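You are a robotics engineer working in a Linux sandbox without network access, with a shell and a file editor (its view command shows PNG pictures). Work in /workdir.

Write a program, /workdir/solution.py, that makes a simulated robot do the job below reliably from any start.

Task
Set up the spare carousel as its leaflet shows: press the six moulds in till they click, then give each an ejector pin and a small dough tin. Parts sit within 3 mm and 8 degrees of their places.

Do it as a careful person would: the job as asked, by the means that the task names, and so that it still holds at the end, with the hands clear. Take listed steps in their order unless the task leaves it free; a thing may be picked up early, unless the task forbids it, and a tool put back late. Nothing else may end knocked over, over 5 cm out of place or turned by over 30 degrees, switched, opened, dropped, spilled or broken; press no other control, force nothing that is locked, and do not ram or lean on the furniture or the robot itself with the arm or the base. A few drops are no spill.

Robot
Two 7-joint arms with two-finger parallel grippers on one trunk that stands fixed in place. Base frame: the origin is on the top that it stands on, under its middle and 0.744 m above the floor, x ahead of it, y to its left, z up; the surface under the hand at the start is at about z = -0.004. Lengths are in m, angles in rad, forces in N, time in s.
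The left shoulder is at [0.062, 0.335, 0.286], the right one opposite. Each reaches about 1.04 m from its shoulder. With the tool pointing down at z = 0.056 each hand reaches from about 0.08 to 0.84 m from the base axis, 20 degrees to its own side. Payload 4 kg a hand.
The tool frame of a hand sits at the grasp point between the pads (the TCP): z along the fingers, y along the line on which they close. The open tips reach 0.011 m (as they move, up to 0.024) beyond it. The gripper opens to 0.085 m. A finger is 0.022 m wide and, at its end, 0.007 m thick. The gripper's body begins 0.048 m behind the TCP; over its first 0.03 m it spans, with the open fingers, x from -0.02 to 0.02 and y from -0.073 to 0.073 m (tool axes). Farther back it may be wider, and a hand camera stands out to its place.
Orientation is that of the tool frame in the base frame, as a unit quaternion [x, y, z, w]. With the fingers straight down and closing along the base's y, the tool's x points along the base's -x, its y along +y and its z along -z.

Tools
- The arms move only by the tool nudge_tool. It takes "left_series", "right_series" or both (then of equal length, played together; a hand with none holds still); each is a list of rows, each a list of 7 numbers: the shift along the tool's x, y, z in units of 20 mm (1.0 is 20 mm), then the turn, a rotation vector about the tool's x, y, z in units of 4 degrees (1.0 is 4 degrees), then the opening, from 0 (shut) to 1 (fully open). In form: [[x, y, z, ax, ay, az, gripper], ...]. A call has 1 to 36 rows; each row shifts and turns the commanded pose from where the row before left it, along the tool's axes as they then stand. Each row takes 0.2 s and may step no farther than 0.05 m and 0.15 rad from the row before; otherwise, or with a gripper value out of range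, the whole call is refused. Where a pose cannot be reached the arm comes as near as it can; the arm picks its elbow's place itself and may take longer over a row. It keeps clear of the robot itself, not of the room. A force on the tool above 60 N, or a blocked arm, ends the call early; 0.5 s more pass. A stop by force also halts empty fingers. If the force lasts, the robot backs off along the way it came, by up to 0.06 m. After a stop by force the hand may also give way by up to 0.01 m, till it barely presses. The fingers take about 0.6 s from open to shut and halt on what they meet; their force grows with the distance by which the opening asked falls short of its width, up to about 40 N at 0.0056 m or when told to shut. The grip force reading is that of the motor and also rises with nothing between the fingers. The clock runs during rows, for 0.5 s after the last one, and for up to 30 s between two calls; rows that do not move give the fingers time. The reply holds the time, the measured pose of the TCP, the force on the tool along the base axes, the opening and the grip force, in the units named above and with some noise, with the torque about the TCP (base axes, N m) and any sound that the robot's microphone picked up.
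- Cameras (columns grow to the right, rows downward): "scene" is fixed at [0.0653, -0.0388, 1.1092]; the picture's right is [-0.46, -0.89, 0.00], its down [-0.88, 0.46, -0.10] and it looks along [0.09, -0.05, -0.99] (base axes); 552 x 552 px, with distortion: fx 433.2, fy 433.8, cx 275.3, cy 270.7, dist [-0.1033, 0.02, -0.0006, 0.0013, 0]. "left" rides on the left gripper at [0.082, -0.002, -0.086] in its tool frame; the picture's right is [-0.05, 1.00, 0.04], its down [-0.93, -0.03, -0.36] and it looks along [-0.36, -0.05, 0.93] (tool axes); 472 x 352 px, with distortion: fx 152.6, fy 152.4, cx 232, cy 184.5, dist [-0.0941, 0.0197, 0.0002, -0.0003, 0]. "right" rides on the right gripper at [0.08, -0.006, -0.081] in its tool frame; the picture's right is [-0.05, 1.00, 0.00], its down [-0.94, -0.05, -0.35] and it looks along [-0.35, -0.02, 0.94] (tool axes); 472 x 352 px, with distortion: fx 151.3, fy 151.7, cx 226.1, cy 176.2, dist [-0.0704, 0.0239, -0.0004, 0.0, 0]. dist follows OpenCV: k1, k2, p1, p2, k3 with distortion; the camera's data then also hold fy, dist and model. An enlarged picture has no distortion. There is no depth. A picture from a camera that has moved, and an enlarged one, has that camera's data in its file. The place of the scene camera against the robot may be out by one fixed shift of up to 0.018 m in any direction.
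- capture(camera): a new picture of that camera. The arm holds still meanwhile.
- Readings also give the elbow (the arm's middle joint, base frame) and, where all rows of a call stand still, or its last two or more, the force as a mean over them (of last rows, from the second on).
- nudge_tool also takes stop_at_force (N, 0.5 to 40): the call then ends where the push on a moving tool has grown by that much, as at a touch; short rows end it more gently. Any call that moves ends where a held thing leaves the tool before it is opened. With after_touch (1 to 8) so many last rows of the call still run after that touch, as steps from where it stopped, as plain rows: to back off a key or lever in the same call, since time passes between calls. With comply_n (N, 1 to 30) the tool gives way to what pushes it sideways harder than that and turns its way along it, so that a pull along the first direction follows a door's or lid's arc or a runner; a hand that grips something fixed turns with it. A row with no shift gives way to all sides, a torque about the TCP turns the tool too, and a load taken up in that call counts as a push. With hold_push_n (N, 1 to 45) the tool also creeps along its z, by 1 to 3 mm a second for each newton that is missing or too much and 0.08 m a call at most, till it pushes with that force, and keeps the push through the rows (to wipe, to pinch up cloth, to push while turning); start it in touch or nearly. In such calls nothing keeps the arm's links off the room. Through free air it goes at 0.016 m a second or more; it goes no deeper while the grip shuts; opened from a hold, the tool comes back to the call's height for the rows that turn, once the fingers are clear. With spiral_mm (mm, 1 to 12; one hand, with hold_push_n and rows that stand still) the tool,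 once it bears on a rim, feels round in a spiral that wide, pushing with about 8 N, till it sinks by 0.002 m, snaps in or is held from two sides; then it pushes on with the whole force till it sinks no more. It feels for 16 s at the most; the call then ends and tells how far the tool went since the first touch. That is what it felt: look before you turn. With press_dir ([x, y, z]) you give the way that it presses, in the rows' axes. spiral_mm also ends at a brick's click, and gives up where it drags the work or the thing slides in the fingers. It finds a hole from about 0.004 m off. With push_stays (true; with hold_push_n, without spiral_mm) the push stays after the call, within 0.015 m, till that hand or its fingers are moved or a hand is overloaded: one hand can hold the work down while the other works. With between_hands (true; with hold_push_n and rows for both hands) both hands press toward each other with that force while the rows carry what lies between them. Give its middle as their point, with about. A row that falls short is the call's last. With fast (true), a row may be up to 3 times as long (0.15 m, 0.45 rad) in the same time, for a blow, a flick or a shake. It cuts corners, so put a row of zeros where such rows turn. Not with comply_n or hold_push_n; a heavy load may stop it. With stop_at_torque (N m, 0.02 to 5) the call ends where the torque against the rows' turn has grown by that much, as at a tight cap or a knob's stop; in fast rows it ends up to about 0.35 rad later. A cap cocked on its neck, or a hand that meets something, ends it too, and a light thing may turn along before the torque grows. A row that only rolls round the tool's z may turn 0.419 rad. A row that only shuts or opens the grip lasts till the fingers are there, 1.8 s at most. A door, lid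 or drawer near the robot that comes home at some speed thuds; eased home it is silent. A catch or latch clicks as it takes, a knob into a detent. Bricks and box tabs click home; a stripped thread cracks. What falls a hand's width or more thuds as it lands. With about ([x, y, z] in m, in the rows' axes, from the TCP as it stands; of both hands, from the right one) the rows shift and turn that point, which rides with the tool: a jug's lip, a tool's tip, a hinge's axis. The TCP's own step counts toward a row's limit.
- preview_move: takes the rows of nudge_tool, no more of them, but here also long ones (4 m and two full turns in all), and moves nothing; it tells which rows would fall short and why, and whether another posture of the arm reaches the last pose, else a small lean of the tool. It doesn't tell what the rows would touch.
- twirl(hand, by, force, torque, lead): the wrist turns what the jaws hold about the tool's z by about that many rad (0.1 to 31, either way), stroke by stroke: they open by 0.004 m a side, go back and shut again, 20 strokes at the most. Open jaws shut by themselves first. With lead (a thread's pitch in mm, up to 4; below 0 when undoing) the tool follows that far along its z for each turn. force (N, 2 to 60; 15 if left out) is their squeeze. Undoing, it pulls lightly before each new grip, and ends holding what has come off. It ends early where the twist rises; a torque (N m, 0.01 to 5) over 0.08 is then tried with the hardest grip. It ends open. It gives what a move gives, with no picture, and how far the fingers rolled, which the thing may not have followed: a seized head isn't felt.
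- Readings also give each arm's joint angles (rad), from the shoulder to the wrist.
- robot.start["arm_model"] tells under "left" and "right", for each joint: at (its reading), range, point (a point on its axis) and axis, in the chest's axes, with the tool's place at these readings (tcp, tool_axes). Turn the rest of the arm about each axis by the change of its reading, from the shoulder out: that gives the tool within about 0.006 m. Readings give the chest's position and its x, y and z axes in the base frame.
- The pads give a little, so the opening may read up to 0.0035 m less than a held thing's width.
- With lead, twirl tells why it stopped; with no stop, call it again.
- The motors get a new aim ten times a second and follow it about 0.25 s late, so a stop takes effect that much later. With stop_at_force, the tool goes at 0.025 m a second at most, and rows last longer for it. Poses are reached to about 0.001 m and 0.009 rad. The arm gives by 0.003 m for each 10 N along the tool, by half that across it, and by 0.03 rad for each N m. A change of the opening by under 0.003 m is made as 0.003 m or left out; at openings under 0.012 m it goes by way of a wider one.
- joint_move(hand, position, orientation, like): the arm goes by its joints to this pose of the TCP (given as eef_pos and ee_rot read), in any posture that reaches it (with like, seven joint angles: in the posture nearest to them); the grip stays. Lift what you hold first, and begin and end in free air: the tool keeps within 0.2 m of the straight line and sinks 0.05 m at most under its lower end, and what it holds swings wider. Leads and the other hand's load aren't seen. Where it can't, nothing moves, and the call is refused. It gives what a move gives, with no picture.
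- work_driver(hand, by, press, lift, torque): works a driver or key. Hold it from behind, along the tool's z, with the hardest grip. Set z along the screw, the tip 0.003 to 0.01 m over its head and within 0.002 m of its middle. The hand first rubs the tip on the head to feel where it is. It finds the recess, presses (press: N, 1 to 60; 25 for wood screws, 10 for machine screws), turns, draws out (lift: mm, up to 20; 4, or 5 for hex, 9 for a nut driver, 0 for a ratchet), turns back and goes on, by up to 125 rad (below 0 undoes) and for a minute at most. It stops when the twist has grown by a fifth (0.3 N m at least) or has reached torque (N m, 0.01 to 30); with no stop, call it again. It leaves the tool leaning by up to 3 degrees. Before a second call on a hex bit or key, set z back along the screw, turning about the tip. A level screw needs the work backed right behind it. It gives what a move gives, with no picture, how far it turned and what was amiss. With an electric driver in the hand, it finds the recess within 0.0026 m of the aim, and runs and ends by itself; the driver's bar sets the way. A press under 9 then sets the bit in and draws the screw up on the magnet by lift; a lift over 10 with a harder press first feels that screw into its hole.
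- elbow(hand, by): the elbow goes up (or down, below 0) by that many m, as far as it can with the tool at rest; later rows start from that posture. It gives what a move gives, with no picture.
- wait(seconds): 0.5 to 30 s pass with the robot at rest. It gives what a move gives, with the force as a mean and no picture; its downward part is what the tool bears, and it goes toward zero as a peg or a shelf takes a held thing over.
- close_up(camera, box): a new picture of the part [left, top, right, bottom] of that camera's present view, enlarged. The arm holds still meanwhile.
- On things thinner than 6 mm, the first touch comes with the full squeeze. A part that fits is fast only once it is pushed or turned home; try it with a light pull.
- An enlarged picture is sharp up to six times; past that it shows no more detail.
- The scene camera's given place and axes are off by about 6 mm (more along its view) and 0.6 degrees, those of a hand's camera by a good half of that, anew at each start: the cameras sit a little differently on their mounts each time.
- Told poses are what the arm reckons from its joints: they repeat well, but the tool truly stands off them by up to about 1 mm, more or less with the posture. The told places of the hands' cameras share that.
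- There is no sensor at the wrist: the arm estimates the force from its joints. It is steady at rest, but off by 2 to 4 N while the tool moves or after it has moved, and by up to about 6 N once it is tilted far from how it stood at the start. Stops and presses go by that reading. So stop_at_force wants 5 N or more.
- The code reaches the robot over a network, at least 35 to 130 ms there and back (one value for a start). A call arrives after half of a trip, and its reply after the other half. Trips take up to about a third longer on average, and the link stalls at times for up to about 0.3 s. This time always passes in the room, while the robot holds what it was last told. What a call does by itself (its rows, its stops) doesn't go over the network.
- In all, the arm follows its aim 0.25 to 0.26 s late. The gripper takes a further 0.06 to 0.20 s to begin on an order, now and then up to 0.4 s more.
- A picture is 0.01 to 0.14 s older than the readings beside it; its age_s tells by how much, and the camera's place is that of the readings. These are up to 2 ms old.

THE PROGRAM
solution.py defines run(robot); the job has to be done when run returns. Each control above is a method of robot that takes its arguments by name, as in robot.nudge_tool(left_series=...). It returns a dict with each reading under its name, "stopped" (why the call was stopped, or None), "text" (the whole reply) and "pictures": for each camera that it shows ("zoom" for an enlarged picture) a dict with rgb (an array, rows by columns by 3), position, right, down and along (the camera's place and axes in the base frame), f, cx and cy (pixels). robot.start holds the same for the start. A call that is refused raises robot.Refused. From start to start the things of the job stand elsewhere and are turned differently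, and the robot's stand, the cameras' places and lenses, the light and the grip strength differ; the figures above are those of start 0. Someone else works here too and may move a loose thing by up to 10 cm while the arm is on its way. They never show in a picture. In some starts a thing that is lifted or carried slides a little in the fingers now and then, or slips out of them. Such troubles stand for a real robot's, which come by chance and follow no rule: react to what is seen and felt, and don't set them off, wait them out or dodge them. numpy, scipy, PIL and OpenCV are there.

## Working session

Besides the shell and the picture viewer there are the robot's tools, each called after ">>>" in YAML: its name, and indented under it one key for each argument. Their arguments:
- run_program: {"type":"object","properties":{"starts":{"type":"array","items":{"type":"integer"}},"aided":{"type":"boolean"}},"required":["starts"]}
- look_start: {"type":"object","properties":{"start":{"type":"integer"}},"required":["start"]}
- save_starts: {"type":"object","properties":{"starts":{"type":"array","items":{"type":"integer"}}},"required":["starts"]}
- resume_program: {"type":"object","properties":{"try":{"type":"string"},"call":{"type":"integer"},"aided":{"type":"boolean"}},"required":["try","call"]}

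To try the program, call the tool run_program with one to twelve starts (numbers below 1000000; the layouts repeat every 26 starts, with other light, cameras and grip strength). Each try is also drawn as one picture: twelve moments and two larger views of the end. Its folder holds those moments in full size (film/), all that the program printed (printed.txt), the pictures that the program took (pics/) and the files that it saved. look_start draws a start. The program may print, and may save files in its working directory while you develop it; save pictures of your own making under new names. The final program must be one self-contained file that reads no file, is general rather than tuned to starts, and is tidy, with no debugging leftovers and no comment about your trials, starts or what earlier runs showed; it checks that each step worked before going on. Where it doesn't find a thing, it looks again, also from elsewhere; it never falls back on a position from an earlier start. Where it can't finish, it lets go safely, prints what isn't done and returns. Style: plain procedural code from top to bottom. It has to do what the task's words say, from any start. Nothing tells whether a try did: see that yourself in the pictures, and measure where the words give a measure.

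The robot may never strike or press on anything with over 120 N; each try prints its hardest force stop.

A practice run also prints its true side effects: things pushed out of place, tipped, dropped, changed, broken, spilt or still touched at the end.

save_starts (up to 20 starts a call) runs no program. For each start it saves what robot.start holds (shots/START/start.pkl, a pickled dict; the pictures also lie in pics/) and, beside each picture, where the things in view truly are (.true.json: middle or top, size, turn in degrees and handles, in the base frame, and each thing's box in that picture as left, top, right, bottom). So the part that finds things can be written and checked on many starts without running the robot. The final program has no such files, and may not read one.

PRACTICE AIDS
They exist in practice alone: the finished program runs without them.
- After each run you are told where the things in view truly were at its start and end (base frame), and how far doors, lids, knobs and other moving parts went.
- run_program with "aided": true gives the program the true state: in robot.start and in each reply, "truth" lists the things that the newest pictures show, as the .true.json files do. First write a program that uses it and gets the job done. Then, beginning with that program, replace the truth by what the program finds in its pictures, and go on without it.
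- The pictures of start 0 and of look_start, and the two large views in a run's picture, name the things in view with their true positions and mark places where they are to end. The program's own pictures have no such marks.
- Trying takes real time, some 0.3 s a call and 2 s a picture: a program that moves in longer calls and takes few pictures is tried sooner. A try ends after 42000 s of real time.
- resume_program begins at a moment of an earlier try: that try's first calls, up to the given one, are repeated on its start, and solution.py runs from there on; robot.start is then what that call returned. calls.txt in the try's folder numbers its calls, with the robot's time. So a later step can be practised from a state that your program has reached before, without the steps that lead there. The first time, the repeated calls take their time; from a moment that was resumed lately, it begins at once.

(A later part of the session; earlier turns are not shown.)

View /workdir/dev/v/b.png

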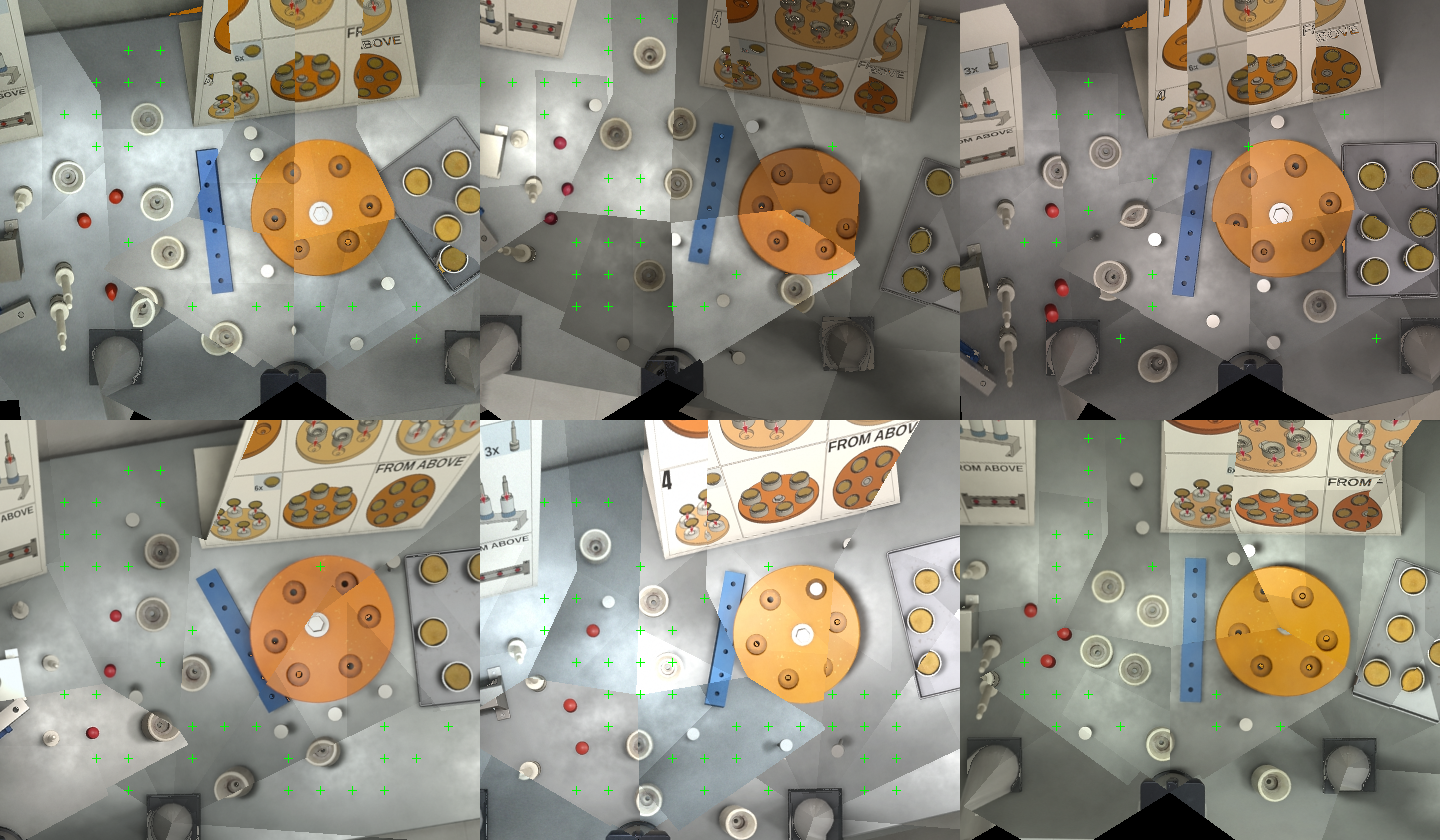

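```bash
cd /workdir && wc -l dev/p*.py && cat dev/p1_head.py dev/p6_plan.py
```

```text
  103 dev/p1_head.py
  473 dev/p2_vision.py
  162 dev/p3_arm.py
  126 dev/p4_move.py
  226 dev/p5_survey.py
  158 dev/p6_plan.py
  323 dev/p7_job.py
   14 dev/pf0.py
   14 dev/pf1.py
   40 dev/pf2.py
   40 dev/pf3.py
   14 dev/pl0.py
   27 dev/pl1.py
   24 dev/pn0.py
    5 dev/pn1.py
   30 dev/prof.py
   37 dev/prof2.py
   36 dev/prof3.py
 1852 total
"""Set up the spare carousel: six moulds pressed in, then a pin in each, then a tin in each.

The hand cameras map the bench and are checked against the carousel's seats. Each part is
looked at before it is taken, again in the fingers, and once more in its place.
"""
from functools import lru_cache
from itertools import product
from types import SimpleNamespace

import cv2
import numpy as np
from scipy.ndimage import uniform_filter
from scipy.optimize import least_squares, linear_sum_assignment
from scipy.spatial.transform import Rotation

UP = np.array([0.0, 0.0, 1.0])

# The kit at scale 1. Profiles are half cross-sections: radius and height from the top, in mm.
KINDS = ("mould", "pin", "tin")
PROFILES = {
    "mould": [(23.7, 0), (26.65, 0), (28.1, -1.45), (28.1, -24.5), (27.2, -25.5), (17.3, -25.5), (17.3, -31.9),
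              (16.1, -33.1), (4.3, -33.1), (4.4, -18.2), (7.8, -15.3), (11.95, -15.3), (11.95, -9.8), (16.95, -9.8)],
    "pin": [(0, 0), (10.85, 0), (11.3, -0.45), (11.3, -4.9), (3.8, -4.9), (3.8, -35), (1.9, -37), (0, -37)],
    "tin": [(0, -5), (22.8, 0), (24.8, 0), (25.45, -0.95), (15.3, -16.6), (0, -16.6)],
    "seat": [(19.25, 0), (130, 0), (130, -15.5), (5.6, -15.5), (5.6, -8.8), (17.85, -8.8), (17.85, -1.5)],
    "disc": [(0, 11), (12, 11), (12, 3), (18.5, 3), (18.5, 0), (119, 0), (119, -15.5), (0, -15.5)],
}
RIM_RADII = {"mould": (0.0237, 0.0275), "pin": (0.0112,), "tin": (0.0228, 0.0252)}
WIDTH = {"mould": 0.0552, "pin": 0.0228, "tin": 0.0511}
HEIGHT = {"mould": 0.0332, "pin": 0.037, "tin": 0.0166}
SEATED_TOP = {"seat": 0.0, "mould": 0.0253, "pin": 0.0152, "tin": 0.0322}
MOULD_FLOOR = 0.0098
SUNK_PIN = 0.003
SEAT_CIRCLE = 0.0825
DISC_RADIUS = 0.119
DISC_TOP = 0.0447
TRAY_TOP = 0.004

# The robot. Columns are upright cylinders: x, y, radius and top.
SIDE = {"right": 1, "left": -1}
SHOULDER = {"right": np.array([0.0602, -0.33, 0.2859]), "left": np.array([0.0602, 0.33, 0.2859])}
UPPER_ARM, FOREARM, WRIST_TO_TOOL = 0.4208, 0.3143, 0.3095
LOWEST_JOINTS = np.array([-3.0, -2.1, -3.0, 0.2, -2.9, -1.95, -2.7])
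HIGHEST_JOINTS = np.array([3.0, 2.1, 3.0, 2.49, 2.9, 1.95, 2.7])
FULL_OPENING = 0.085
FINGER_SPHERES = 10
TRUNK_COLUMNS = [(0, 0, 0.053, 0.06), (0.033, 0, 0.036, 0.11), (-0.08, 0, 0.04, 0.125), (-0.03, 0, 0.032, 0.22),
                 (-0.06, 0, 0.032, 0.36), (-0.09, 0, 0.032, 0.5), (-0.13, 0, 0.05, 1.0),
                 (0.06, 0.33, 0.052, 0.35), (0.06, -0.33, 0.052, 0.35)]
SURVEY_HEIGHT = 0.37

# Grips by a part's head and by its foot: the width, how far under the top that is, how far the
# finger tips reach past it, and by how much the jaws are asked to shut beyond the width.
GRIPS = {
    "mould": ((0.0552, 0.0075, 0.0055, 0.012), (0.0552, 0.016, 0.006, 0.012)),
    "pin": ((0.0228, 0.0025, 0.006, 0.008), (0.0076, 0.026, 0.007, 0.007)),
    "tin": ((0.0511, 0.0005, 0.005, 0.003), (0.0511, 0.003, 0.005, 0.003)),
}
JAW_ROOM = 0.009
TIP_ROOM = 0.0012
LEANS = np.radians([0, -12, 12, -22, 22, -32, 32, -39, -45, 45])
LIFT = 0.1
DRAG = 0.06
CARRY_HEIGHT = 0.092
ENTRY = {"mould": 0.014, "pin": 0.04, "tin": 0.018}

# Slants at which a part can be set down (a tin rights itself from 80 degrees), the tool's leans for that,
# and its lean for taking the part up again.
RESTS = {"mould": np.radians([0, 90, 180]), "pin": np.radians([75, 180]), "tin": np.radians([0, 40, 80, 180])}
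BENCH_LEANS = np.radians(np.arange(-40, 71, 10))
LEAN_AGAIN = {"mould": 0.85, "pin": 0.65, "tin": 0.0}


def unit(vectors):
    return vectors / np.maximum(np.linalg.norm(vectors, axis=-1, keepdims=True), 1e-12)


def apart(first, second):
    """Distance as seen from above."""
    return np.linalg.norm(np.asarray(first)[..., :2] - np.asarray(second)[..., :2], axis=-1)


def level(angles):
    """Level unit vectors at these angles from the x axis."""
    return np.stack([np.cos(angles), np.sin(angles), np.zeros_like(angles, float)], -1)


def around(middle, radius):
    """Twelve points on a level circle."""
    return middle + radius * level(np.arange(12) * np.pi / 6)


def slant_of(axes):
    return np.arccos(np.clip(axes[..., 2], -1, 1))


def middle_of(part):
    return part.top - part.axis * HEIGHT[part.kind] / 2


def rest_height(kind, slants):
    """How high the middle of a part's top is over its lowest point."""
    return np.max([radius * np.sin(slants) - height * np.cos(slants) for radius, height in PROFILES[kind]], 0) / 1000


# ---------------------------------------------------------------- choosing grips

def grip_on(job, kind, by_foot=False):
    width, depth, bite, squeeze = GRIPS[kind][by_foot]
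    return SimpleNamespace(width=width * job.scale, depth=depth, bite=bite, squeeze=squeeze)


def grip_place(job, part, grip, axes):
    """Where the tool stands when it pinches a part; a low part is taken nearer to the fingers' lower corners."""
    pinch = part.top - grip.depth * part.axis
    room = rest_height(part.kind, slant_of(part.axis)) * job.scale - grip.depth * part.axis[2] - TIP_ROOM
    corner = finger_corner(axes, grip.bite)
    back = np.clip(1 + room / np.minimum(corner[..., 2:], -1e-3), 0, 1)
    return pinch - back * corner - (tip_reach(grip.width) - grip.bite) * axes[..., 2]


def finger_corner(axes, reach):
    """The way to the fingers' lower corners from a point on the tool's axis, so far behind their tips."""
    return reach * axes[..., 2] - 0.011 * np.clip(10 * axes[..., 2:, 0], -1, 1) * axes[..., 0]


def hover_place(place, axes):
    """Where the tool stands to get a good view of a place at which it works."""
    return place - LIFT * axes[..., 2] - 0.012 * axes[..., 0] + 0.04 * axes[..., 2:, 0] ** 4 * UP


def pose_costs(hand, places, axes, opening, columns):
    """How tight and awkward it is to work at each of some poses; infinite where it can't be done."""
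    joints, above, hover = (posture(hand, points, axes)
                            for points in (places, places + LIFT * UP, hover_place(places, axes)))
    usable = within_limits(np.array([joints, above, hover])).all(0) & (axes[:, 2, 2] < -0.3)
    usable &= np.ptp([joints[:, 4], above[:, 4], hover[:, 4]], axis=0) < 0.8
    costs = np.full(len(places), np.inf)
    if usable.any():
        joints = joints[usable]
        tight = np.maximum(*(crowding(hand, rows, hand_spheres(opening), columns) for rows in (joints, hover[usable])))
        awkward = 0.02 * joints[:, 6] ** 2 + 0.1 * joints[:, 4] ** 2 + 4 * (joints[:, 3] - 2.42).clip(0)
        risky = (tight ** 2).sum(1) + 30 * (tight[:, FINGER_SPHERES:].max(1) - 0.6).clip(0)
        costs[usable] = np.where(collides(tight), np.inf, risky + awkward + 30 * (tight.max(1) - 1).clip(0))
    return costs


def failure_costs(job, hand, places, axes):
    """A cost for each of some poses that grows with every time that such a pose has failed."""
    return 2.0 * sum((apart(places, place) < 0.02) & (np.abs(axes - turned).max((1, 2)) < 0.35)
                     for failed_hand, place, turned in job.failed if failed_hand == hand) ** 2


def room_around(points, columns):
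    return (apart(points[:, None], columns) - columns[:, 2]).min(1)


def is_fallen(job, part):
    return part.axis[2] < 0.97 or part.top[2] > job.middle[2] and apart(job.seats, part.top).min() > 0.004


def best_heading(job, hand, part, grip, lean):
    """Cost and tool axes of the roomiest way to hold a part where it is, with this lean against its axis."""
    tilt = Rotation.from_euler("ZY", [np.arctan2(part.axis[1], part.axis[0]), slant_of(part.axis)])
    axes = tilt.as_matrix() @ pointing(np.radians(np.arange(0, 360, 3 if is_fallen(job, part) else 10)), lean)
    places = grip_place(job, part, grip, axes)
    columns = obstacles(job, hand, posture(other_hand(hand), *parking_pose(job, other_hand(hand))), part.top)
    costs = pose_costs(hand, places, axes, grip.width + JAW_ROOM, columns) + 3 * abs(axes[:, 2, 1])
    costs += failure_costs(job, hand, places, axes)
    return costs.min() + 0.2 * (hand in job.parked), axes[costs.argmin()]


def plan_seating(job, kind, parts):
    """The part, seat, hand and tool axes to go on with, so that the other parts find seats too; or None."""
    seats = waiting_seats(job, kind) if parts else []
    seated = [SimpleNamespace(kind=kind, top=seated_top(job, kind, seat), axis=UP) for seat in seats]
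    costs, plans = np.full((len(parts), len(seats)), 100.0), {}
    grip = grip_on(job, kind)
    for lean, hand in product(LEANS, job.camera_error):
        takes, puts = ([best_heading(job, hand, part, grip, lean) for part in group] for group in (parts, seated))
        for row, column in np.ndindex(costs.shape):
            cost = takes[row][0] + puts[column][0] + 2 * lean ** 2 + 0.5 * abs(lean)
            if cost < costs[row, column] and parts[row].axis[2] >= -0.3:
                costs[row, column] = cost
                plans[row, column] = SimpleNamespace(hand=hand, part=parts[row], seat=seats[column], risk=takes[row][0],
                                                     grip=grip, take_axes=takes[row][1], put_axes=puts[column][1])
    costs += np.reshape([4 * max(0.55 - part.share, 0) for part in parts], (-1, 1))
    pairs = [pair for pair in zip(*linear_sum_assignment(costs)) if pair in plans]
    return plans[min(pairs, key=lambda pair: costs[pair])] if pairs else None


def rest_costs(kind, slants):
    """How bad it is to set a part down at these slants: it should stay so, and be as upright as can be."""
    return 20 * (np.abs(slants[:, None] - RESTS[kind]) + 0.4 * RESTS[kind]).min(1)


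def plan_turning(job, kind, parts):
    """The part, hand, grip and tool axes with which to lay a part down elsewhere, better turned; or None."""
    least, plan = 100, None
    for part, hand, lean in product(parts, job.camera_error, np.radians(np.arange(-180, 180, 10))):
        upturned = bool(part.axis[2] < -0.3)
        for by_foot in {upturned, upturned or kind == "pin" and bool(part.axis[2] < 0.7)}:
            grip = grip_on(job, kind, by_foot)
            risk, axes = best_heading(job, hand, part, grip, lean)
            cost = risk + rest_costs(kind, np.arccos(np.cos(BENCH_LEANS[1:-1] - lean))).min()
            if cost < least and (not by_foot or np.cos(lean) < 0.2):
                least = cost
                plan = SimpleNamespace(hand=hand, part=part, seat=None, risk=risk, grip=grip, take_axes=axes)
    return plan


def plan_dragging(job, kind, parts):
    """The part, hand and tool pose with which to draw a part that no grip reaches into the open; or None."""
    headings, leans = np.array(list(product(np.radians(np.arange(0, 360, 10)), (0.3, 0.6, 0.9)))).T
    axes, ways, plans = pointing(headings, leans), -level(headings), []
    for part, hand in product(parts, job.camera_error):
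        *middle, radius, top = part_column(job, part)
        columns = obstacles(job, hand, posture(other_hand(hand), *parking_pose(job, other_hand(hand))), part.top)
        places = [*middle, top] + 0.2 * WIDTH[kind] * ways - finger_corner(axes, tip_reach(0))
        costs = 12 + failure_costs(job, hand, places, axes)
        for way in (0, DRAG / 2, DRAG):
            room = room_around([*middle, top] + way * ways, columns[columns[:, 3] > top - HEIGHT[kind] / 2])
            costs += pose_costs(hand, places + way * ways, axes, 0, columns) + 100 * (radius + 0.02 - room).clip(0)
        if part.share > 0.42 and (kind == "mould" or part.axis[2] < 0.5) and costs.min() < np.inf:
            plans.append(SimpleNamespace(hand=hand, part=part, seat=None, risk=costs.min(), grip=None,
                                         place=places[costs.argmin()], take_axes=axes[costs.argmin()]))
    return min(plans, key=lambda plan: plan.risk, default=None)


def choose(job, kind):
    """What to do next with a part of this kind, or None. Fallen parts come first, unless they are hard to get at."""
    fallen = [part for part in job.loose if part.kind == kind and is_fallen(job, part)]
    standing = [part for part in job.loose if part.kind == kind and not is_fallen(job, part)]
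    plans = []
    for parts, planner in product((fallen, standing), (plan_seating, plan_turning, plan_dragging)):
        plans += filter(None, [planner(job, kind, parts)])
        if plans and plans[-1].risk < 8:
            break
    plan = min(plans, key=lambda plan: plan.risk, default=None)
    if plan and plan.grip:
        plan.place = grip_place(job, plan.part, plan.grip, plan.take_axes)
    return plan


def resting_pose(job):
    """The tool's pose that lays the held part on a bare spot, with room to topple and to be taken again; or None."""
    held, columns = job.held, obstacles(job, job.held.hand, job.now[other_hand(job.held.hand) + "_joint angles"])
    axes = pointing(*np.array(list(product(np.arange(12) * np.pi / 6, BENCH_LEANS))).T)
    slanted = axes @ held.axis
    unrest = rest_costs(held.kind, slant_of(slanted))
    tops = slanted * [1, 1, 0] * HEIGHT[held.kind] / 2 + np.outer(rest_height(held.kind, slant_of(slanted)), UP)
    again = pointing(np.arctan2(-slanted[:, 1], -slanted[:, 0]), LEAN_AGAIN[held.kind])
    raised, opening, poses = columns[columns[:, 3] > bench_height(job)], WIDTH[held.kind] * job.scale + JAW_ROOM, []
    for spot in job.bare:
        places = spot + tops * job.scale - axes @ held.top
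        costs = unrest + pose_costs(held.hand, places + 0.004 * UP, axes, opening, columns)
        costs += pose_costs(held.hand, spot + 0.03 * UP + 0 * tops, again, opening, columns).clip(0, 12)
        for landing in (spot[None], spot - 0.06 * slanted):
            costs += 100 * (0.06 - room_around(landing, raised)).clip(0)
        poses += [pose for pose in zip(costs, places, axes) if pose[0] < np.inf]
    return min(poses, key=lambda pose: pose[0])[1:] if poses else None
```

```bash
cd /workdir && cat dev/p7_job.py
```

```text
# ---------------------------------------------------------------- taking

def look_again(job, hand, part, radius):
    """A loose part as a new picture shows it, or as it was if the carousel hides it; None if it is gone."""
    foot = part.top - part.axis * HEIGHT[part.kind] * job.scale * (part.axis[2] < 1)
    picture = look(job, hand, [around(part.top, radius), around(foot, 0.035)])
    notice(job, picture)
    job.loose = [other for other in job.loose if apart(other.top, part.top) > 0.018]
    if part.axis[2] == 1:
        found = shows_part(job, picture, part.kind, part.top, 0.018)
        if found and part.kind != "pin":
            found.top = fit_depth(picture, part.kind, job.scale, found.top)
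    else:
        tops = level_grid(part.top, 0.012, 0.001).reshape(-1, 3)
        top, axis, share = fit_pose([picture], part.kind, job.scale, tops, part.axis)
        top = on_level(picture, project(picture, top), part.top[2])[0]
        found = SimpleNamespace(kind=part.kind, top=top, axis=axis, share=share) if share > 0.25 else None
    if found is None and part.top[2] < job.middle[2] and behind_carousel(job, picture, middle_of(part)):
        found = part
    if found and remember(job, found):
        return found
    job.missed.append(part.top)
    return None


def approach(job, plan):
    """Bring the hand over the part. The pose counts as failed till it has given a grip."""
    job.failed.append((plan.hand, plan.place, plan.take_axes))
    park(job, other_hand(plan.hand))
    set_jaws(job, plan.hand, plan.grip.width + JAW_ROOM if plan.grip else 0)
    return travel(job, plan.hand, hover_place(plan.place, plan.take_axes), plan.take_axes)


def has_room(job, hand, part, place, axes):
    columns = obstacles(job, hand, job.now[other_hand(hand) + "_joint angles"], part.top)
    joints = posture(hand, place + 0.002 * UP, axes)
    return not collides(crowding(hand, joints, hand_spheres(job.opening[hand]), columns) - 0.05)[0]


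def still_held(job):
    if job.held and (job.now[job.held.hand + "_grasp_force"] < 6 or job.now[job.held.hand + "_opening"] < 0.003):
        job.held = None
    return job.held is not None


def pinch(job, hand, part, grip):
    """Shut the jaws on a part, and open them again unless they find its width."""
    set_jaws(job, hand, grip.width - grip.squeeze)
    if -0.0045 < job.now[hand + "_opening"] - grip.width < 0.003:
        here, turned = tool_pose(job.now, hand)
        beside = (part.top - grip.depth * part.axis - here) @ turned * [0, 1, 0]
        job.held = SimpleNamespace(hand=hand, kind=part.kind, top=(part.top - here) @ turned - beside,
                                   axis=part.axis @ turned)
    if still_held(job):
        job.failed.pop()
    else:
        set_jaws(job, hand, grip.width + JAW_ROOM)
    job.loose = [other for other in job.loose if other is not part]


def lift(job, hand, part, place, axes):
    """Lift the hand from a grip; a part that reaches under the disc is drawn out first."""
    *middle, radius, top = part_column(job, part)
    under = DISC_RADIUS * job.scale + radius - apart(middle, job.middle)
    if job.held and under > 0 and top < job.middle[2]:
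        place = place + under * unit(np.r_[middle - job.middle[:2], 0])
        slide(job, hand, place + 0.002 * UP, axes, 0.005)
    slide(job, hand, place + CARRY_HEIGHT * job.scale * UP, axes, 0.015)


def take(job, plan):
    """Go down to a part in two steps with a look before each, pinch it and lift it; True if it is in the fingers."""
    hand, part, axes = plan.hand, plan.part, plan.take_axes
    place = grip_place(job, part, plan.grip, axes)
    rim_on_ground = part.kind == "tin" and part.axis[2] < -0.3
    for radius, above in ((0.075, 0.035), (0.045, -0.003 * rim_on_ground)):
        part = look_again(job, hand, part, radius)
        if part is None:
            break
        askew = (part.axis @ axes[:, 1]) * np.cross(part.axis, axes[:, 1])
        axes = Rotation.from_rotvec(askew).as_matrix() @ axes
        place = grip_place(job, part, plan.grip, axes)
        if not has_room(job, hand, part, place, axes):
            break
        slide(job, hand, place + (above + 0.018) * UP, axes, 0.01)
        if lower(job, hand, place + above * UP, axes, 6) > 0.004:
            break
    else:
        pinch(job, hand, part, plan.grip)
    lift(job, hand, plan.part, place, axes)
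    return still_held(job)


def drag(job, plan):
    """Draw a part into the open, with the shut fingers bearing lightly on its top."""
    hand, axes = plan.hand, plan.take_axes
    job.loose = [other for other in job.loose if other is not plan.part]
    if all(lower(job, hand, plan.place + above * UP, axes, 5, 0.003) + above < 0.013 for above in (0.01, -0.015)):
        end = tool_pose(job.now, hand)[0] - DRAG * unit(axes[:, 2] * [1, 1, 0])
        slide(job, hand, end, axes, 0.004, hold_push_n=7, press_dir=(-UP @ axes).tolist())
    slide(job, hand, hover_place(tool_pose(job.now, hand)[0], axes) + 0.02 * UP, axes, 0.01)


# ---------------------------------------------------------------- placing

def aim(job, plan):
    """The tool's pose that seats the held part, from a picture of the part and of its place; None if that is hidden."""
    held = job.held
    here, turned = tool_pose(job.now, held.hand)
    under = "seat" if held.kind == "mould" else "mould"
    top, target = here + turned @ held.top, seated_top(job, under, plan.seat)
    picture = look(job, held.hand, [around(top, 0.035), around(target, 0.04)])
    top, axis, share = fit_held(picture, held.kind, job.scale, top, turned @ held.axis, turned)
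    if share > 0.3:
        held.top, held.axis = (top - here) @ turned, axis @ turned
    target, share = fit_upright(picture, under, job.scale, target, 0.008)
    if share < 0.3:
        return None
    job.seats[plan.seat, :2] = target[:2]
    tilt = np.cross(plan.put_axes @ held.axis, UP)
    axes = Rotation.from_rotvec(tilt * (np.linalg.norm(tilt) > 0.04)).as_matrix() @ plan.put_axes
    return seated_top(job, held.kind, plan.seat) - axes @ held.top, axes


def press(job, hand, force, ease_off=True):
    """Push down harder step by step, yielding sideways, till there is a click, this force or a slide."""
    place, axes = tool_pose(job.now, hand)
    steps = []
    while not job.clicked and len(steps) < 30 and job.now[hand + "_eef_pos"][2] > place[2] - 0.007:
        felt = np.array(job.now[hand + "_wrist_force"])
        if np.linalg.norm(felt) > force:
            break
        steps.append(np.r_[(0.00015 * felt * [1, 1, 0] - 0.0025 * UP) @ axes, np.zeros(3)])
        if not nudge(job, hand, steps[-1:]):
            return
    if steps and ease_off:
        nudge(job, hand, -np.array(steps[::-1]))


def insert_mould(job, hand, place, axes):
    """Feel the mould's spigot into its seat and press it down; True if it is in the seat."""
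    if lower(job, hand, place, axes, 10, 0.002) > 0.0035 and still_held(job):
        nudge(job, hand, np.zeros((3, 6)), hold_push_n=12, spiral_mm=4, press_dir=(-UP @ axes).tolist())
    if job.now[hand + "_eef_pos"][2] > place[2] + 0.0035 or not still_held(job):
        return False
    press(job, hand, 36)
    return True


def press_home(job, seat):
    """Press a mould that stands in its seat down with the finger tips on its floor."""
    floor = SimpleNamespace(kind="mould", top=seated_top(job, "mould", seat), axis=UP)
    choices = [(*best_heading(job, hand, floor, grip_on(job, "mould"), lean), hand, lean)
               for hand, lean in product(job.camera_error, LEANS)]
    _, axes, hand, _ = min(choices, key=lambda choice: choice[0] + 5 * abs(choice[3]))
    place = floor.top - MOULD_FLOOR * job.scale * UP - tip_reach(0) * axes[:, 2]
    park(job, other_hand(hand))
    set_jaws(job, hand, 0.0075)
    if travel(job, hand, place + 0.04 * UP, axes):
        lower(job, hand, place - 0.003 * UP, axes, 8, 0.003)
        press(job, hand, 52)
        rise(job, hand, 0.07)


def set_in(job, hand, place, axes, seat):
    """Lower a pin or a tin into its mould as far as the fingers can go; True if nothing was in the way."""
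    corner = place + finger_corner(axes, tip_reach(job.now[hand + "_opening"]))
    short = max(seated_top(job, "mould", seat)[2] + TIP_ROOM - corner[2], 0)
    return lower(job, hand, place + short * UP, axes, 5, 0.002) < 0.003


def secure(job, kind, seat):
    """Count a part that is in its place; a mould that hasn't clicked is pressed first."""
    if kind == "mould" and not job.clicked:
        press_home(job, seat)
        if not job.clicked:
            print("A mould was pressed down with full force, but no click was heard.")
    job.clicked = False
    job.filled[seat] += 1
    job.loose = [part for part in job.loose if apart(part.top, job.seats[seat]) > 0.012]


def put(job, plan):
    """Bring the held part to its seat, leave it there and check it; True if it is seated."""
    hand, kind, axes = plan.hand, job.held.kind, plan.put_axes
    over = np.r_[job.seats[plan.seat, :2], bench_height(job) + (CARRY_HEIGHT + HEIGHT[kind]) * job.scale]
    over -= axes @ job.held.top
    behind = over - (0.04 + 0.06 * axes[2, 0]) * unit(axes[:, 0] * [1, 1, 0])
    for _ in range(3):
        arrived = any(still_held(job) and travel(job, hand, stand, plan.put_axes) for stand in (behind, over))
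        pose = arrived and still_held(job) and aim(job, plan)
        if not pose or not within_limits(posture(hand, *pose), 0.05):
            break
        place, axes = pose
        slide(job, hand, np.r_[place[:2], max(over[2], place[2] + ENTRY[kind] + 0.01)], axes, 0.015)
        if still_held(job) and slide(job, hand, place + ENTRY[kind] * UP, axes, 0.008) and still_held(job):
            if insert_mould(job, hand, place, axes) if kind == "mould" else set_in(job, hand, place, axes, plan.seat):
                set_jaws(job, hand, WIDTH[kind] * job.scale + JAW_ROOM)
        rise(job, hand, ENTRY[kind] + 0.025)
        if not still_held(job):
            slide(job, hand, hover_place(place, axes), axes)
            ring = around(seated_top(job, kind, plan.seat), 0.042)
            return job.clicked or is_seated(job, look(job, hand, ring), kind, plan.seat)
    if still_held(job):
        job.refusals[plan.seat] += 1
        job.failed.append((hand, over, plan.put_axes))
    return False


def set_down(job, origin):
    """Lay the held part on a bare spot, or else back at the pose where it was taken, and let go of it."""
    hand, kind = job.held.hand, job.held.kind
    for place, axes in filter(None, (resting_pose(job), origin)):
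        if travel(job, hand, place + CARRY_HEIGHT * UP, axes) or not still_held(job):
            break
    if still_held(job):
        here, axes = tool_pose(job.now, hand)
        lower(job, hand, np.r_[here[:2], place[2] - 0.002], axes, 5)
    job.held = None
    set_jaws(job, hand, WIDTH[kind] * job.scale + 2 * JAW_ROOM)
    rise(job, hand, CARRY_HEIGHT)


# ---------------------------------------------------------------- the job

def fish_out(job, seat):
    """Work the fingers' corners in beside the head of a pin that lies sunk in a seat, and lay the pin aside."""
    part, grip = SimpleNamespace(kind="pin", top=seat + 0.02 * UP, axis=UP), grip_on(job, "pin")
    _, axes, hand = min(((*best_heading(job, hand, part, grip, np.pi / 4), hand) for hand in job.camera_error),
                        key=lambda choice: choice[0])
    corner = finger_corner(axes, tip_reach(grip.width))
    if not approach(job, SimpleNamespace(hand=hand, grip=grip, place=seat - corner, take_axes=axes)):
        return
    slide(job, hand, seat - corner + 0.03 * UP, axes)
    seat, _ = fit_upright(look(job, hand, around(seat, 0.035)), "seat", job.scale, seat, 0.004)
    part.top = seat - SUNK_PIN * UP
    set_jaws(job, hand, grip.width + 0.0005)
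    lower(job, hand, part.top - corner - 0.005 * UP, axes, 5, 0.002)
    press(job, hand, 24, ease_off=False)
    pinch(job, hand, part, grip)
    slide(job, hand, seat - corner + 0.07 * UP, axes, 0.004)
    if still_held(job):
        set_down(job, (seat - corner, axes))
        search(job, "pin", tool_pose(job.now, hand)[0], job.loose)


def clear_seats(job):
    """Take out of the seats any pin that has dropped into one."""
    for _ in range(4):
        picture = view_from_above(job, next(iter(job.camera_error)), job.middle, 0.135, 0.22, 0)
        taken = [seat for seat in job.seats if picture and shows_part(job, picture, "pin", seat - SUNK_PIN * UP, 0.003)]
        if not taken:
            break
        fish_out(job, taken[0])


def carry_out(job, plan):
    """Seat a part or move it to where it is better taken, and look for it if it ends up anywhere but in a seat."""
    kind, hand = plan.part.kind, plan.hand
    others = [part for part in job.loose if part is not plan.part]
    job.clicked = False
    if not approach(job, plan):
        return
    if plan.grip is None:
        drag(job, plan)
    elif take(job, plan) and plan.seat is not None and put(job, plan):
        secure(job, kind, plan.seat)
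        return
    refused = still_held(job) and plan.seat is not None
    if still_held(job):
        set_down(job, (plan.place, plan.take_axes))
    here, _ = tool_pose(job.now, hand)
    if not newcomers(job, kind, here, others):
        job.mishaps.append(here)
        search(job, kind, here, others)
    elif sum(apart(place, plan.place) < 0.04 for _, place, _ in job.failed) == 2:
        search(job, kind, here, job.loose)
    if refused:
        search(job, kind, job.seats[plan.seat], job.loose)


def search_everywhere(job, kind):
    """Search the work place spot by spot, from where parts went missing, till there is something to do."""
    spots = [spot for spot in level_grid([0.3, job.middle[1], 0], 0.66, 0.22).reshape(-1, 3)
             if spot[0] > 0 and apart(spot, job.middle) < 0.7 and apart(spot, list(SHOULDER.values())).min() < 0.72]
    for spot in sorted(spots, key=lambda spot: apart(spot, job.mishaps or [job.middle]).min()):
        search(job, kind, spot, job.loose)
        plan = choose(job, kind)
        if plan:
            return plan
    return None


def fill(job, kind):
    """Give every seat its part of this kind; True if all have it."""
    for _ in range(30):
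        plan = waiting_seats(job, kind) and (choose(job, kind) or search_everywhere(job, kind))
        if not plan:
            break
        carry_out(job, plan)
    return not waiting_seats(job, kind)


def run(robot):
    job = SimpleNamespace(robot=robot, now=robot.start, clicked=False, held=None, parked=set(), camera_error={},
                          opening=dict.fromkeys(SIDE, FULL_OPENING), scale=1.0, middle=None, seats=np.zeros((6, 3)),
                          filled=[0] * 6, refusals=[0] * 6, loose=[], clutter=np.zeros((0, 4)), bare=[], failed=[],
                          missed=[], mishaps=[])
    if not explore(job):
        print("Not done: the carousel wasn't found.")
        return
    clear_seats(job)
    for kind in KINDS:
        if not fill(job, kind):
            break
    for hand in SIDE:
        park(job, hand)
    for index, kind in enumerate(KINDS):
        lacking = sum(count <= index for count in job.filled)
        if lacking:
            print(f"Not done: {lacking} of the six seats lack their {kind}.")
```

```bash
cd /workdir && cat dev/p5_survey.py
```

```text
# ---------------------------------------------------------------- getting to know the bench

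def raise_hands(job):
    """Bring both hands above all that stands on the bench, and in from the wall."""
    for hand in SIDE:
        place, _ = tool_pose(job.now, hand)
        place[2] = SURVEY_HEIGHT
        slide(job, hand, place)
        slide(job, hand, place - max(apart(place, SHOULDER[hand]) - 0.42, 0) * level(bearing_of(hand, place)))


def stations(job, bearings):
    """Places high over the work from which to look: hand, bearing from its shoulder, and place."""
    for hand, degrees in product(("left", "right"), bearings):
        bearing = SIDE[hand] * np.radians(degrees)
        place = SHOULDER[hand] * [1, 1, 0] + 0.38 * level(bearing) + SURVEY_HEIGHT * UP
        if apart(place, job.middle) < 0.66:
            yield hand, bearing, place


def tiles(job, hand, bearing, place):
    """Two enlarged pictures of the bench under a station."""
    under = np.r_[place[:2], job.middle[2]]
    return [look(job, hand, around(under + out * level(bearing), 0.19)) for out in (-0.13, 0.2)]


def survey(job):
    """Pictures of the whole work place: sets of three for depth, and enlarged ones for the parts."""
    triples, enlarged = [], []
    for hand, bearing, place in stations(job, (60, 30, 0, -30, -60, -90, -120)):
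        park(job, other_hand(hand))
        heading = bearing + SIDE[hand] * np.pi / 2
        if travel(job, hand, place + 0.045 * level(bearing), pointing(heading)):
            enlarged += tiles(job, hand, bearing, place)
            outer = capture(job, hand)
            slide(job, hand, place)
            middle = capture(job, hand)
            slide(job, hand, place - 0.045 * level(heading))
            triples.append([middle, outer, capture(job, hand)])
    return triples, enlarged


def map_clutter(job, triples):
    """Columns for all that stands on the bench, and for the wall behind it."""
    columns = cloud_columns([raised_points(triple, bench_height(job)) for triple in triples])
    from_robot = apart(columns[:, None], np.array(TRUNK_COLUMNS)).min(1)
    wall = find_wall([triple[0] for triple in triples], [0.3, job.middle[1], bench_height(job)])
    job.clutter = np.vstack([columns[from_robot > 0.09], wall])


def clear_clutter(job, top, radius):
    """Drop the columns that only stand for a thing that is known by itself."""
    job.clutter = job.clutter[(apart(job.clutter, top) > radius + 0.022) | (job.clutter[:, 3] > top[2] + 0.03)]


def feel_disc(job, hand):
    """The height of the disc, by a light touch between its seats; None if that fails."""
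    between = (job.seats + np.roll(job.seats, 1, 0)) / 2
    spot = min(job.middle + 0.65 * (between - job.middle), key=lambda spot: abs(apart(spot, SHOULDER[hand]) - 0.4))
    axes = pointing(bearing_of(hand, spot) - 1.7)
    place = spot + tip_reach(0) * UP
    set_jaws(job, hand, 0)
    if not travel(job, hand, place + 0.04 * UP, axes):
        return None
    slide(job, hand, place + 0.018 * UP, axes, 0.005, stop_at_force=6)
    above = lower(job, hand, place - 0.02 * UP, axes, 5, 0.001) - 0.02
    rise(job, hand, 0.08)
    return spot[2] + above if abs(above) < 0.018 else None


def calibrate(job, hand):
    """Find how a hand's camera is mounted from views of the empty seats; the first hand also measures the disc."""
    sightings = []
    for height, turn, aside in ((0.22, 1.7, 0), (SURVEY_HEIGHT, 0.7, 0.12), (0.22, 0, 0),
                                (SURVEY_HEIGHT, -0.7, -0.12), (0.22, -1.7, 0)):
        picture = view_from_above(job, hand, job.middle, 0.135, height, turn, aside)
        pixels = sight_seats(picture, job.middle, 0.035) if picture else []
        if len(pixels) >= 3:
            sightings.append((picture, pixels))
    if len(sightings) < 3:
        return False
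    if job.camera_error:
        job.camera_error[hand] = adjust_camera(sightings, job.middle[2], 0.0001)[0]
        return True
    _, job.middle, turn, job.scale = adjust_camera(sightings, job.middle[2], 0.01)
    job.seats = seat_places(job.middle, turn, job.scale)
    clear_clutter(job, job.middle, DISC_RADIUS * job.scale)
    height = feel_disc(job, hand)
    if height is None:
        return False
    job.camera_error[hand], job.middle, turn, job.scale = adjust_camera(sightings, height, 0.0001)
    job.seats = seat_places(job.middle, turn, job.scale)
    return True


def is_buried(job, part):
    """Whether something else stands where a part seems to be."""
    middle, columns = middle_of(part), np.vstack([job.clutter, TRUNK_COLUMNS])
    gaps = apart(columns, middle) - columns[:, 2]
    return np.sum((gaps < 0.009) & (columns[:, 3] > middle[2] + 0.045)) > 1 or gaps.min() < -0.004


def remember(job, part):
    """Enter a part in the list of loose parts, unless it is only a detail of another one; True if it is entered."""
    near = [other for other in job.loose
            if apart(middle_of(other), middle_of(part)) < 0.4 * (WIDTH[other.kind] + WIDTH[part.kind])]
    outdone = [other for other in near if other.kind not in (part.kind, "pin")
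               and (part.kind == "pin" or other.share > part.share)]
    if outdone or sum(apart(place, part.top) < 0.006 for place in job.missed) > 1:
        return False
    job.loose = [other for other in job.loose if not any(other is old for old in near)] + [part]
    clear_clutter(job, part.top, WIDTH[part.kind] * job.scale / 2)
    return True


def behind_carousel(job, picture, point):
    """Whether the line of sight to a point passes through the carousel or the parts on it."""
    pixel = project(picture, point)
    return any(apart(on_level(picture, pixel, job.middle[2] + above)[0], job.middle) < share * DISC_RADIUS * job.scale
               for above, share in ((0, 1.0), (SEATED_TOP["mould"] * any(job.filled), 0.95)))


def notice(job, picture):
    """Remember the parts that a picture shows standing on the bench or the tray."""
    for kind in KINDS[min(job.filled):]:
        height = bench_height(job) + (HEIGHT[kind] + TRAY_TOP * (kind == "tin")) * job.scale
        for part in sorted(upright_parts(picture, kind, job.scale, height), key=lambda part: part.share):
            if not behind_carousel(job, picture, part.top) and not is_buried(job, part):
                remember(job, part)


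def shows_part(job, picture, kind, top, reach):
    """The upright part that a picture shows near a place; None if there is none."""
    top, share = fit_upright(picture, kind, job.scale, top, reach)
    if share > (0.3 if kind == "pin" else 0.4) and right_colour(picture, kind, top, 1.8):
        return SimpleNamespace(kind=kind, top=top, axis=UP, share=share)
    return None


def is_seated(job, picture, kind, seat):
    """Whether a picture shows a part straight and at its depth in its place."""
    top = seated_top(job, kind, seat)
    part = shows_part(job, picture, kind, top, 0.005)
    return part is not None and apart(part.top, top) < (0.0035 if kind == "pin" else 0.0022)


def settle(job, part):
    """Bring a part's pose into line with what it rests on; False if it is unlikely to rest at that height."""
    if part.axis[2] > 0.995:
        part.axis = UP
    lowest = part.top[2] - rest_height(part.kind, slant_of(part.axis)) * job.scale
    on_disc = apart(middle_of(part), job.middle) < DISC_RADIUS * job.scale and lowest > job.middle[2] - 0.015
    above = lowest - (job.middle[2] if on_disc else bench_height(job))
    if -0.007 < above < 0.004:
        part.top = part.top - above * UP
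    if on_disc:
        return above < 0.035
    return -0.007 < above < (0.035 if part.share > 0.4 else 0.014)


def is_sure(part):
    return part.share > 0.45 or part.axis[2] < 1


def newcomers(job, kind, near, known):
    """The loose parts around a place that stand where none of the known parts did."""
    return [part for part in job.loose if part.kind == kind and is_sure(part) and apart(part.top, near) < 0.2
            and not any(apart(part.top, other.top) < 0.015 for other in known)]


def find_fallen(job, kind, pics, near):
    """Remember the part, turned in any way, that some pictures of a place show besides all that is known."""
    views = [top_view(pic, level_grid(near, 0.24, 0.0009)) for pic in pics]
    fixed = [SimpleNamespace(kind=name, top=seated_top(job, name, seat), axis=UP)
             for seat in range(6) for name in KINDS[:job.filled[seat]] or ["seat"]]
    sure = [part for part in job.loose if is_sure(part)]
    for view in views:
        hide_edges(view, sure + fixed + [SimpleNamespace(kind="disc", top=job.middle, axis=UP)], job.scale)
    centres = level_grid(near + 0.015 * UP, 0.1, 0.1).reshape(-1, 3)
    over_disc = centres[apart(centres, job.middle) < DISC_RADIUS + 0.06] + DISC_TOP * UP
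    for part in tumbled_parts(views, kind, job.scale, [*centres, *over_disc], near[2]):
        clear = all(apart(middle_of(other), middle_of(part)) > 0.02 for other in sure if other.kind == kind)
        on_tip = kind == "pin" and part.axis[2] > 0.8 and apart(job.seats, part.top).min() > 0.03
        if not clear or on_tip or is_buried(job, part) and (kind == "pin" or part.share < 0.45):
            continue
        if convincing(pics, part, job.scale) and settle(job, part) and remember(job, part):
            break


def search(job, kind, near, known):
    """Look at a place from three sides for a part that has been moved, or has fallen in any way."""
    hand = min(job.camera_error, key=lambda hand: abs(apart(near, SHOULDER[hand]) - 0.42) + 0.1 * (hand in job.parked))
    near = np.r_[near[:2], bench_height(job)]
    pics = list(filter(None, (view_from_above(job, hand, near, 0.15, 0.24, turn) for turn in (-1.6, 0, 1.6))))
    for picture in pics:
        notice(job, picture)
    seated = [seat for seat in waiting_seats(job, kind) if sum(is_seated(job, pic, kind, seat) for pic in pics) > 1]
    for seat in seated:
        secure(job, kind, seat)
    if len(pics) > 1 and not seated and not newcomers(job, kind, near, known):
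        find_fallen(job, kind, pics, near)


def bare_spots(job, pictures):
    """Places among the moulds and pins where a picture shows nothing but the bench."""
    tops = np.reshape([part.top for part in job.loose if part.kind != "tin"], (-1, 3))
    return [spot for spot in level_grid([*job.middle[:2], bench_height(job)], 0.66, 0.06).reshape(-1, 3)
            if spot[0] > 0.08 and (apart(tops, spot) < 0.15).any()
            and any(in_view(pic, around(spot, 0.05)).all() and patch_look(pic, spot, 0.035)[1] < 0.04 for pic in pictures)]


def explore(job):
    """Find the carousel, the things around it and the loose parts; False if the carousel isn't found."""
    job.middle, _ = find_disc([as_picture(picture) for picture in job.robot.start["pictures"].values()])
    raise_hands(job)
    triples, enlarged = survey(job)
    map_clutter(job, triples)
    for hand in sorted(SIDE, key=lambda hand: apart(job.middle, SHOULDER[hand])):
        if apart(job.middle, SHOULDER[hand]) < 0.78 and not calibrate(job, hand):
            calibrate(job, hand)
    for picture in enlarged:
        notice(job, correct(picture, job.camera_error.get(picture.hand, np.zeros(6))))
    job.bare = bare_spots(job, enlarged)
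    return bool(job.camera_error)
```

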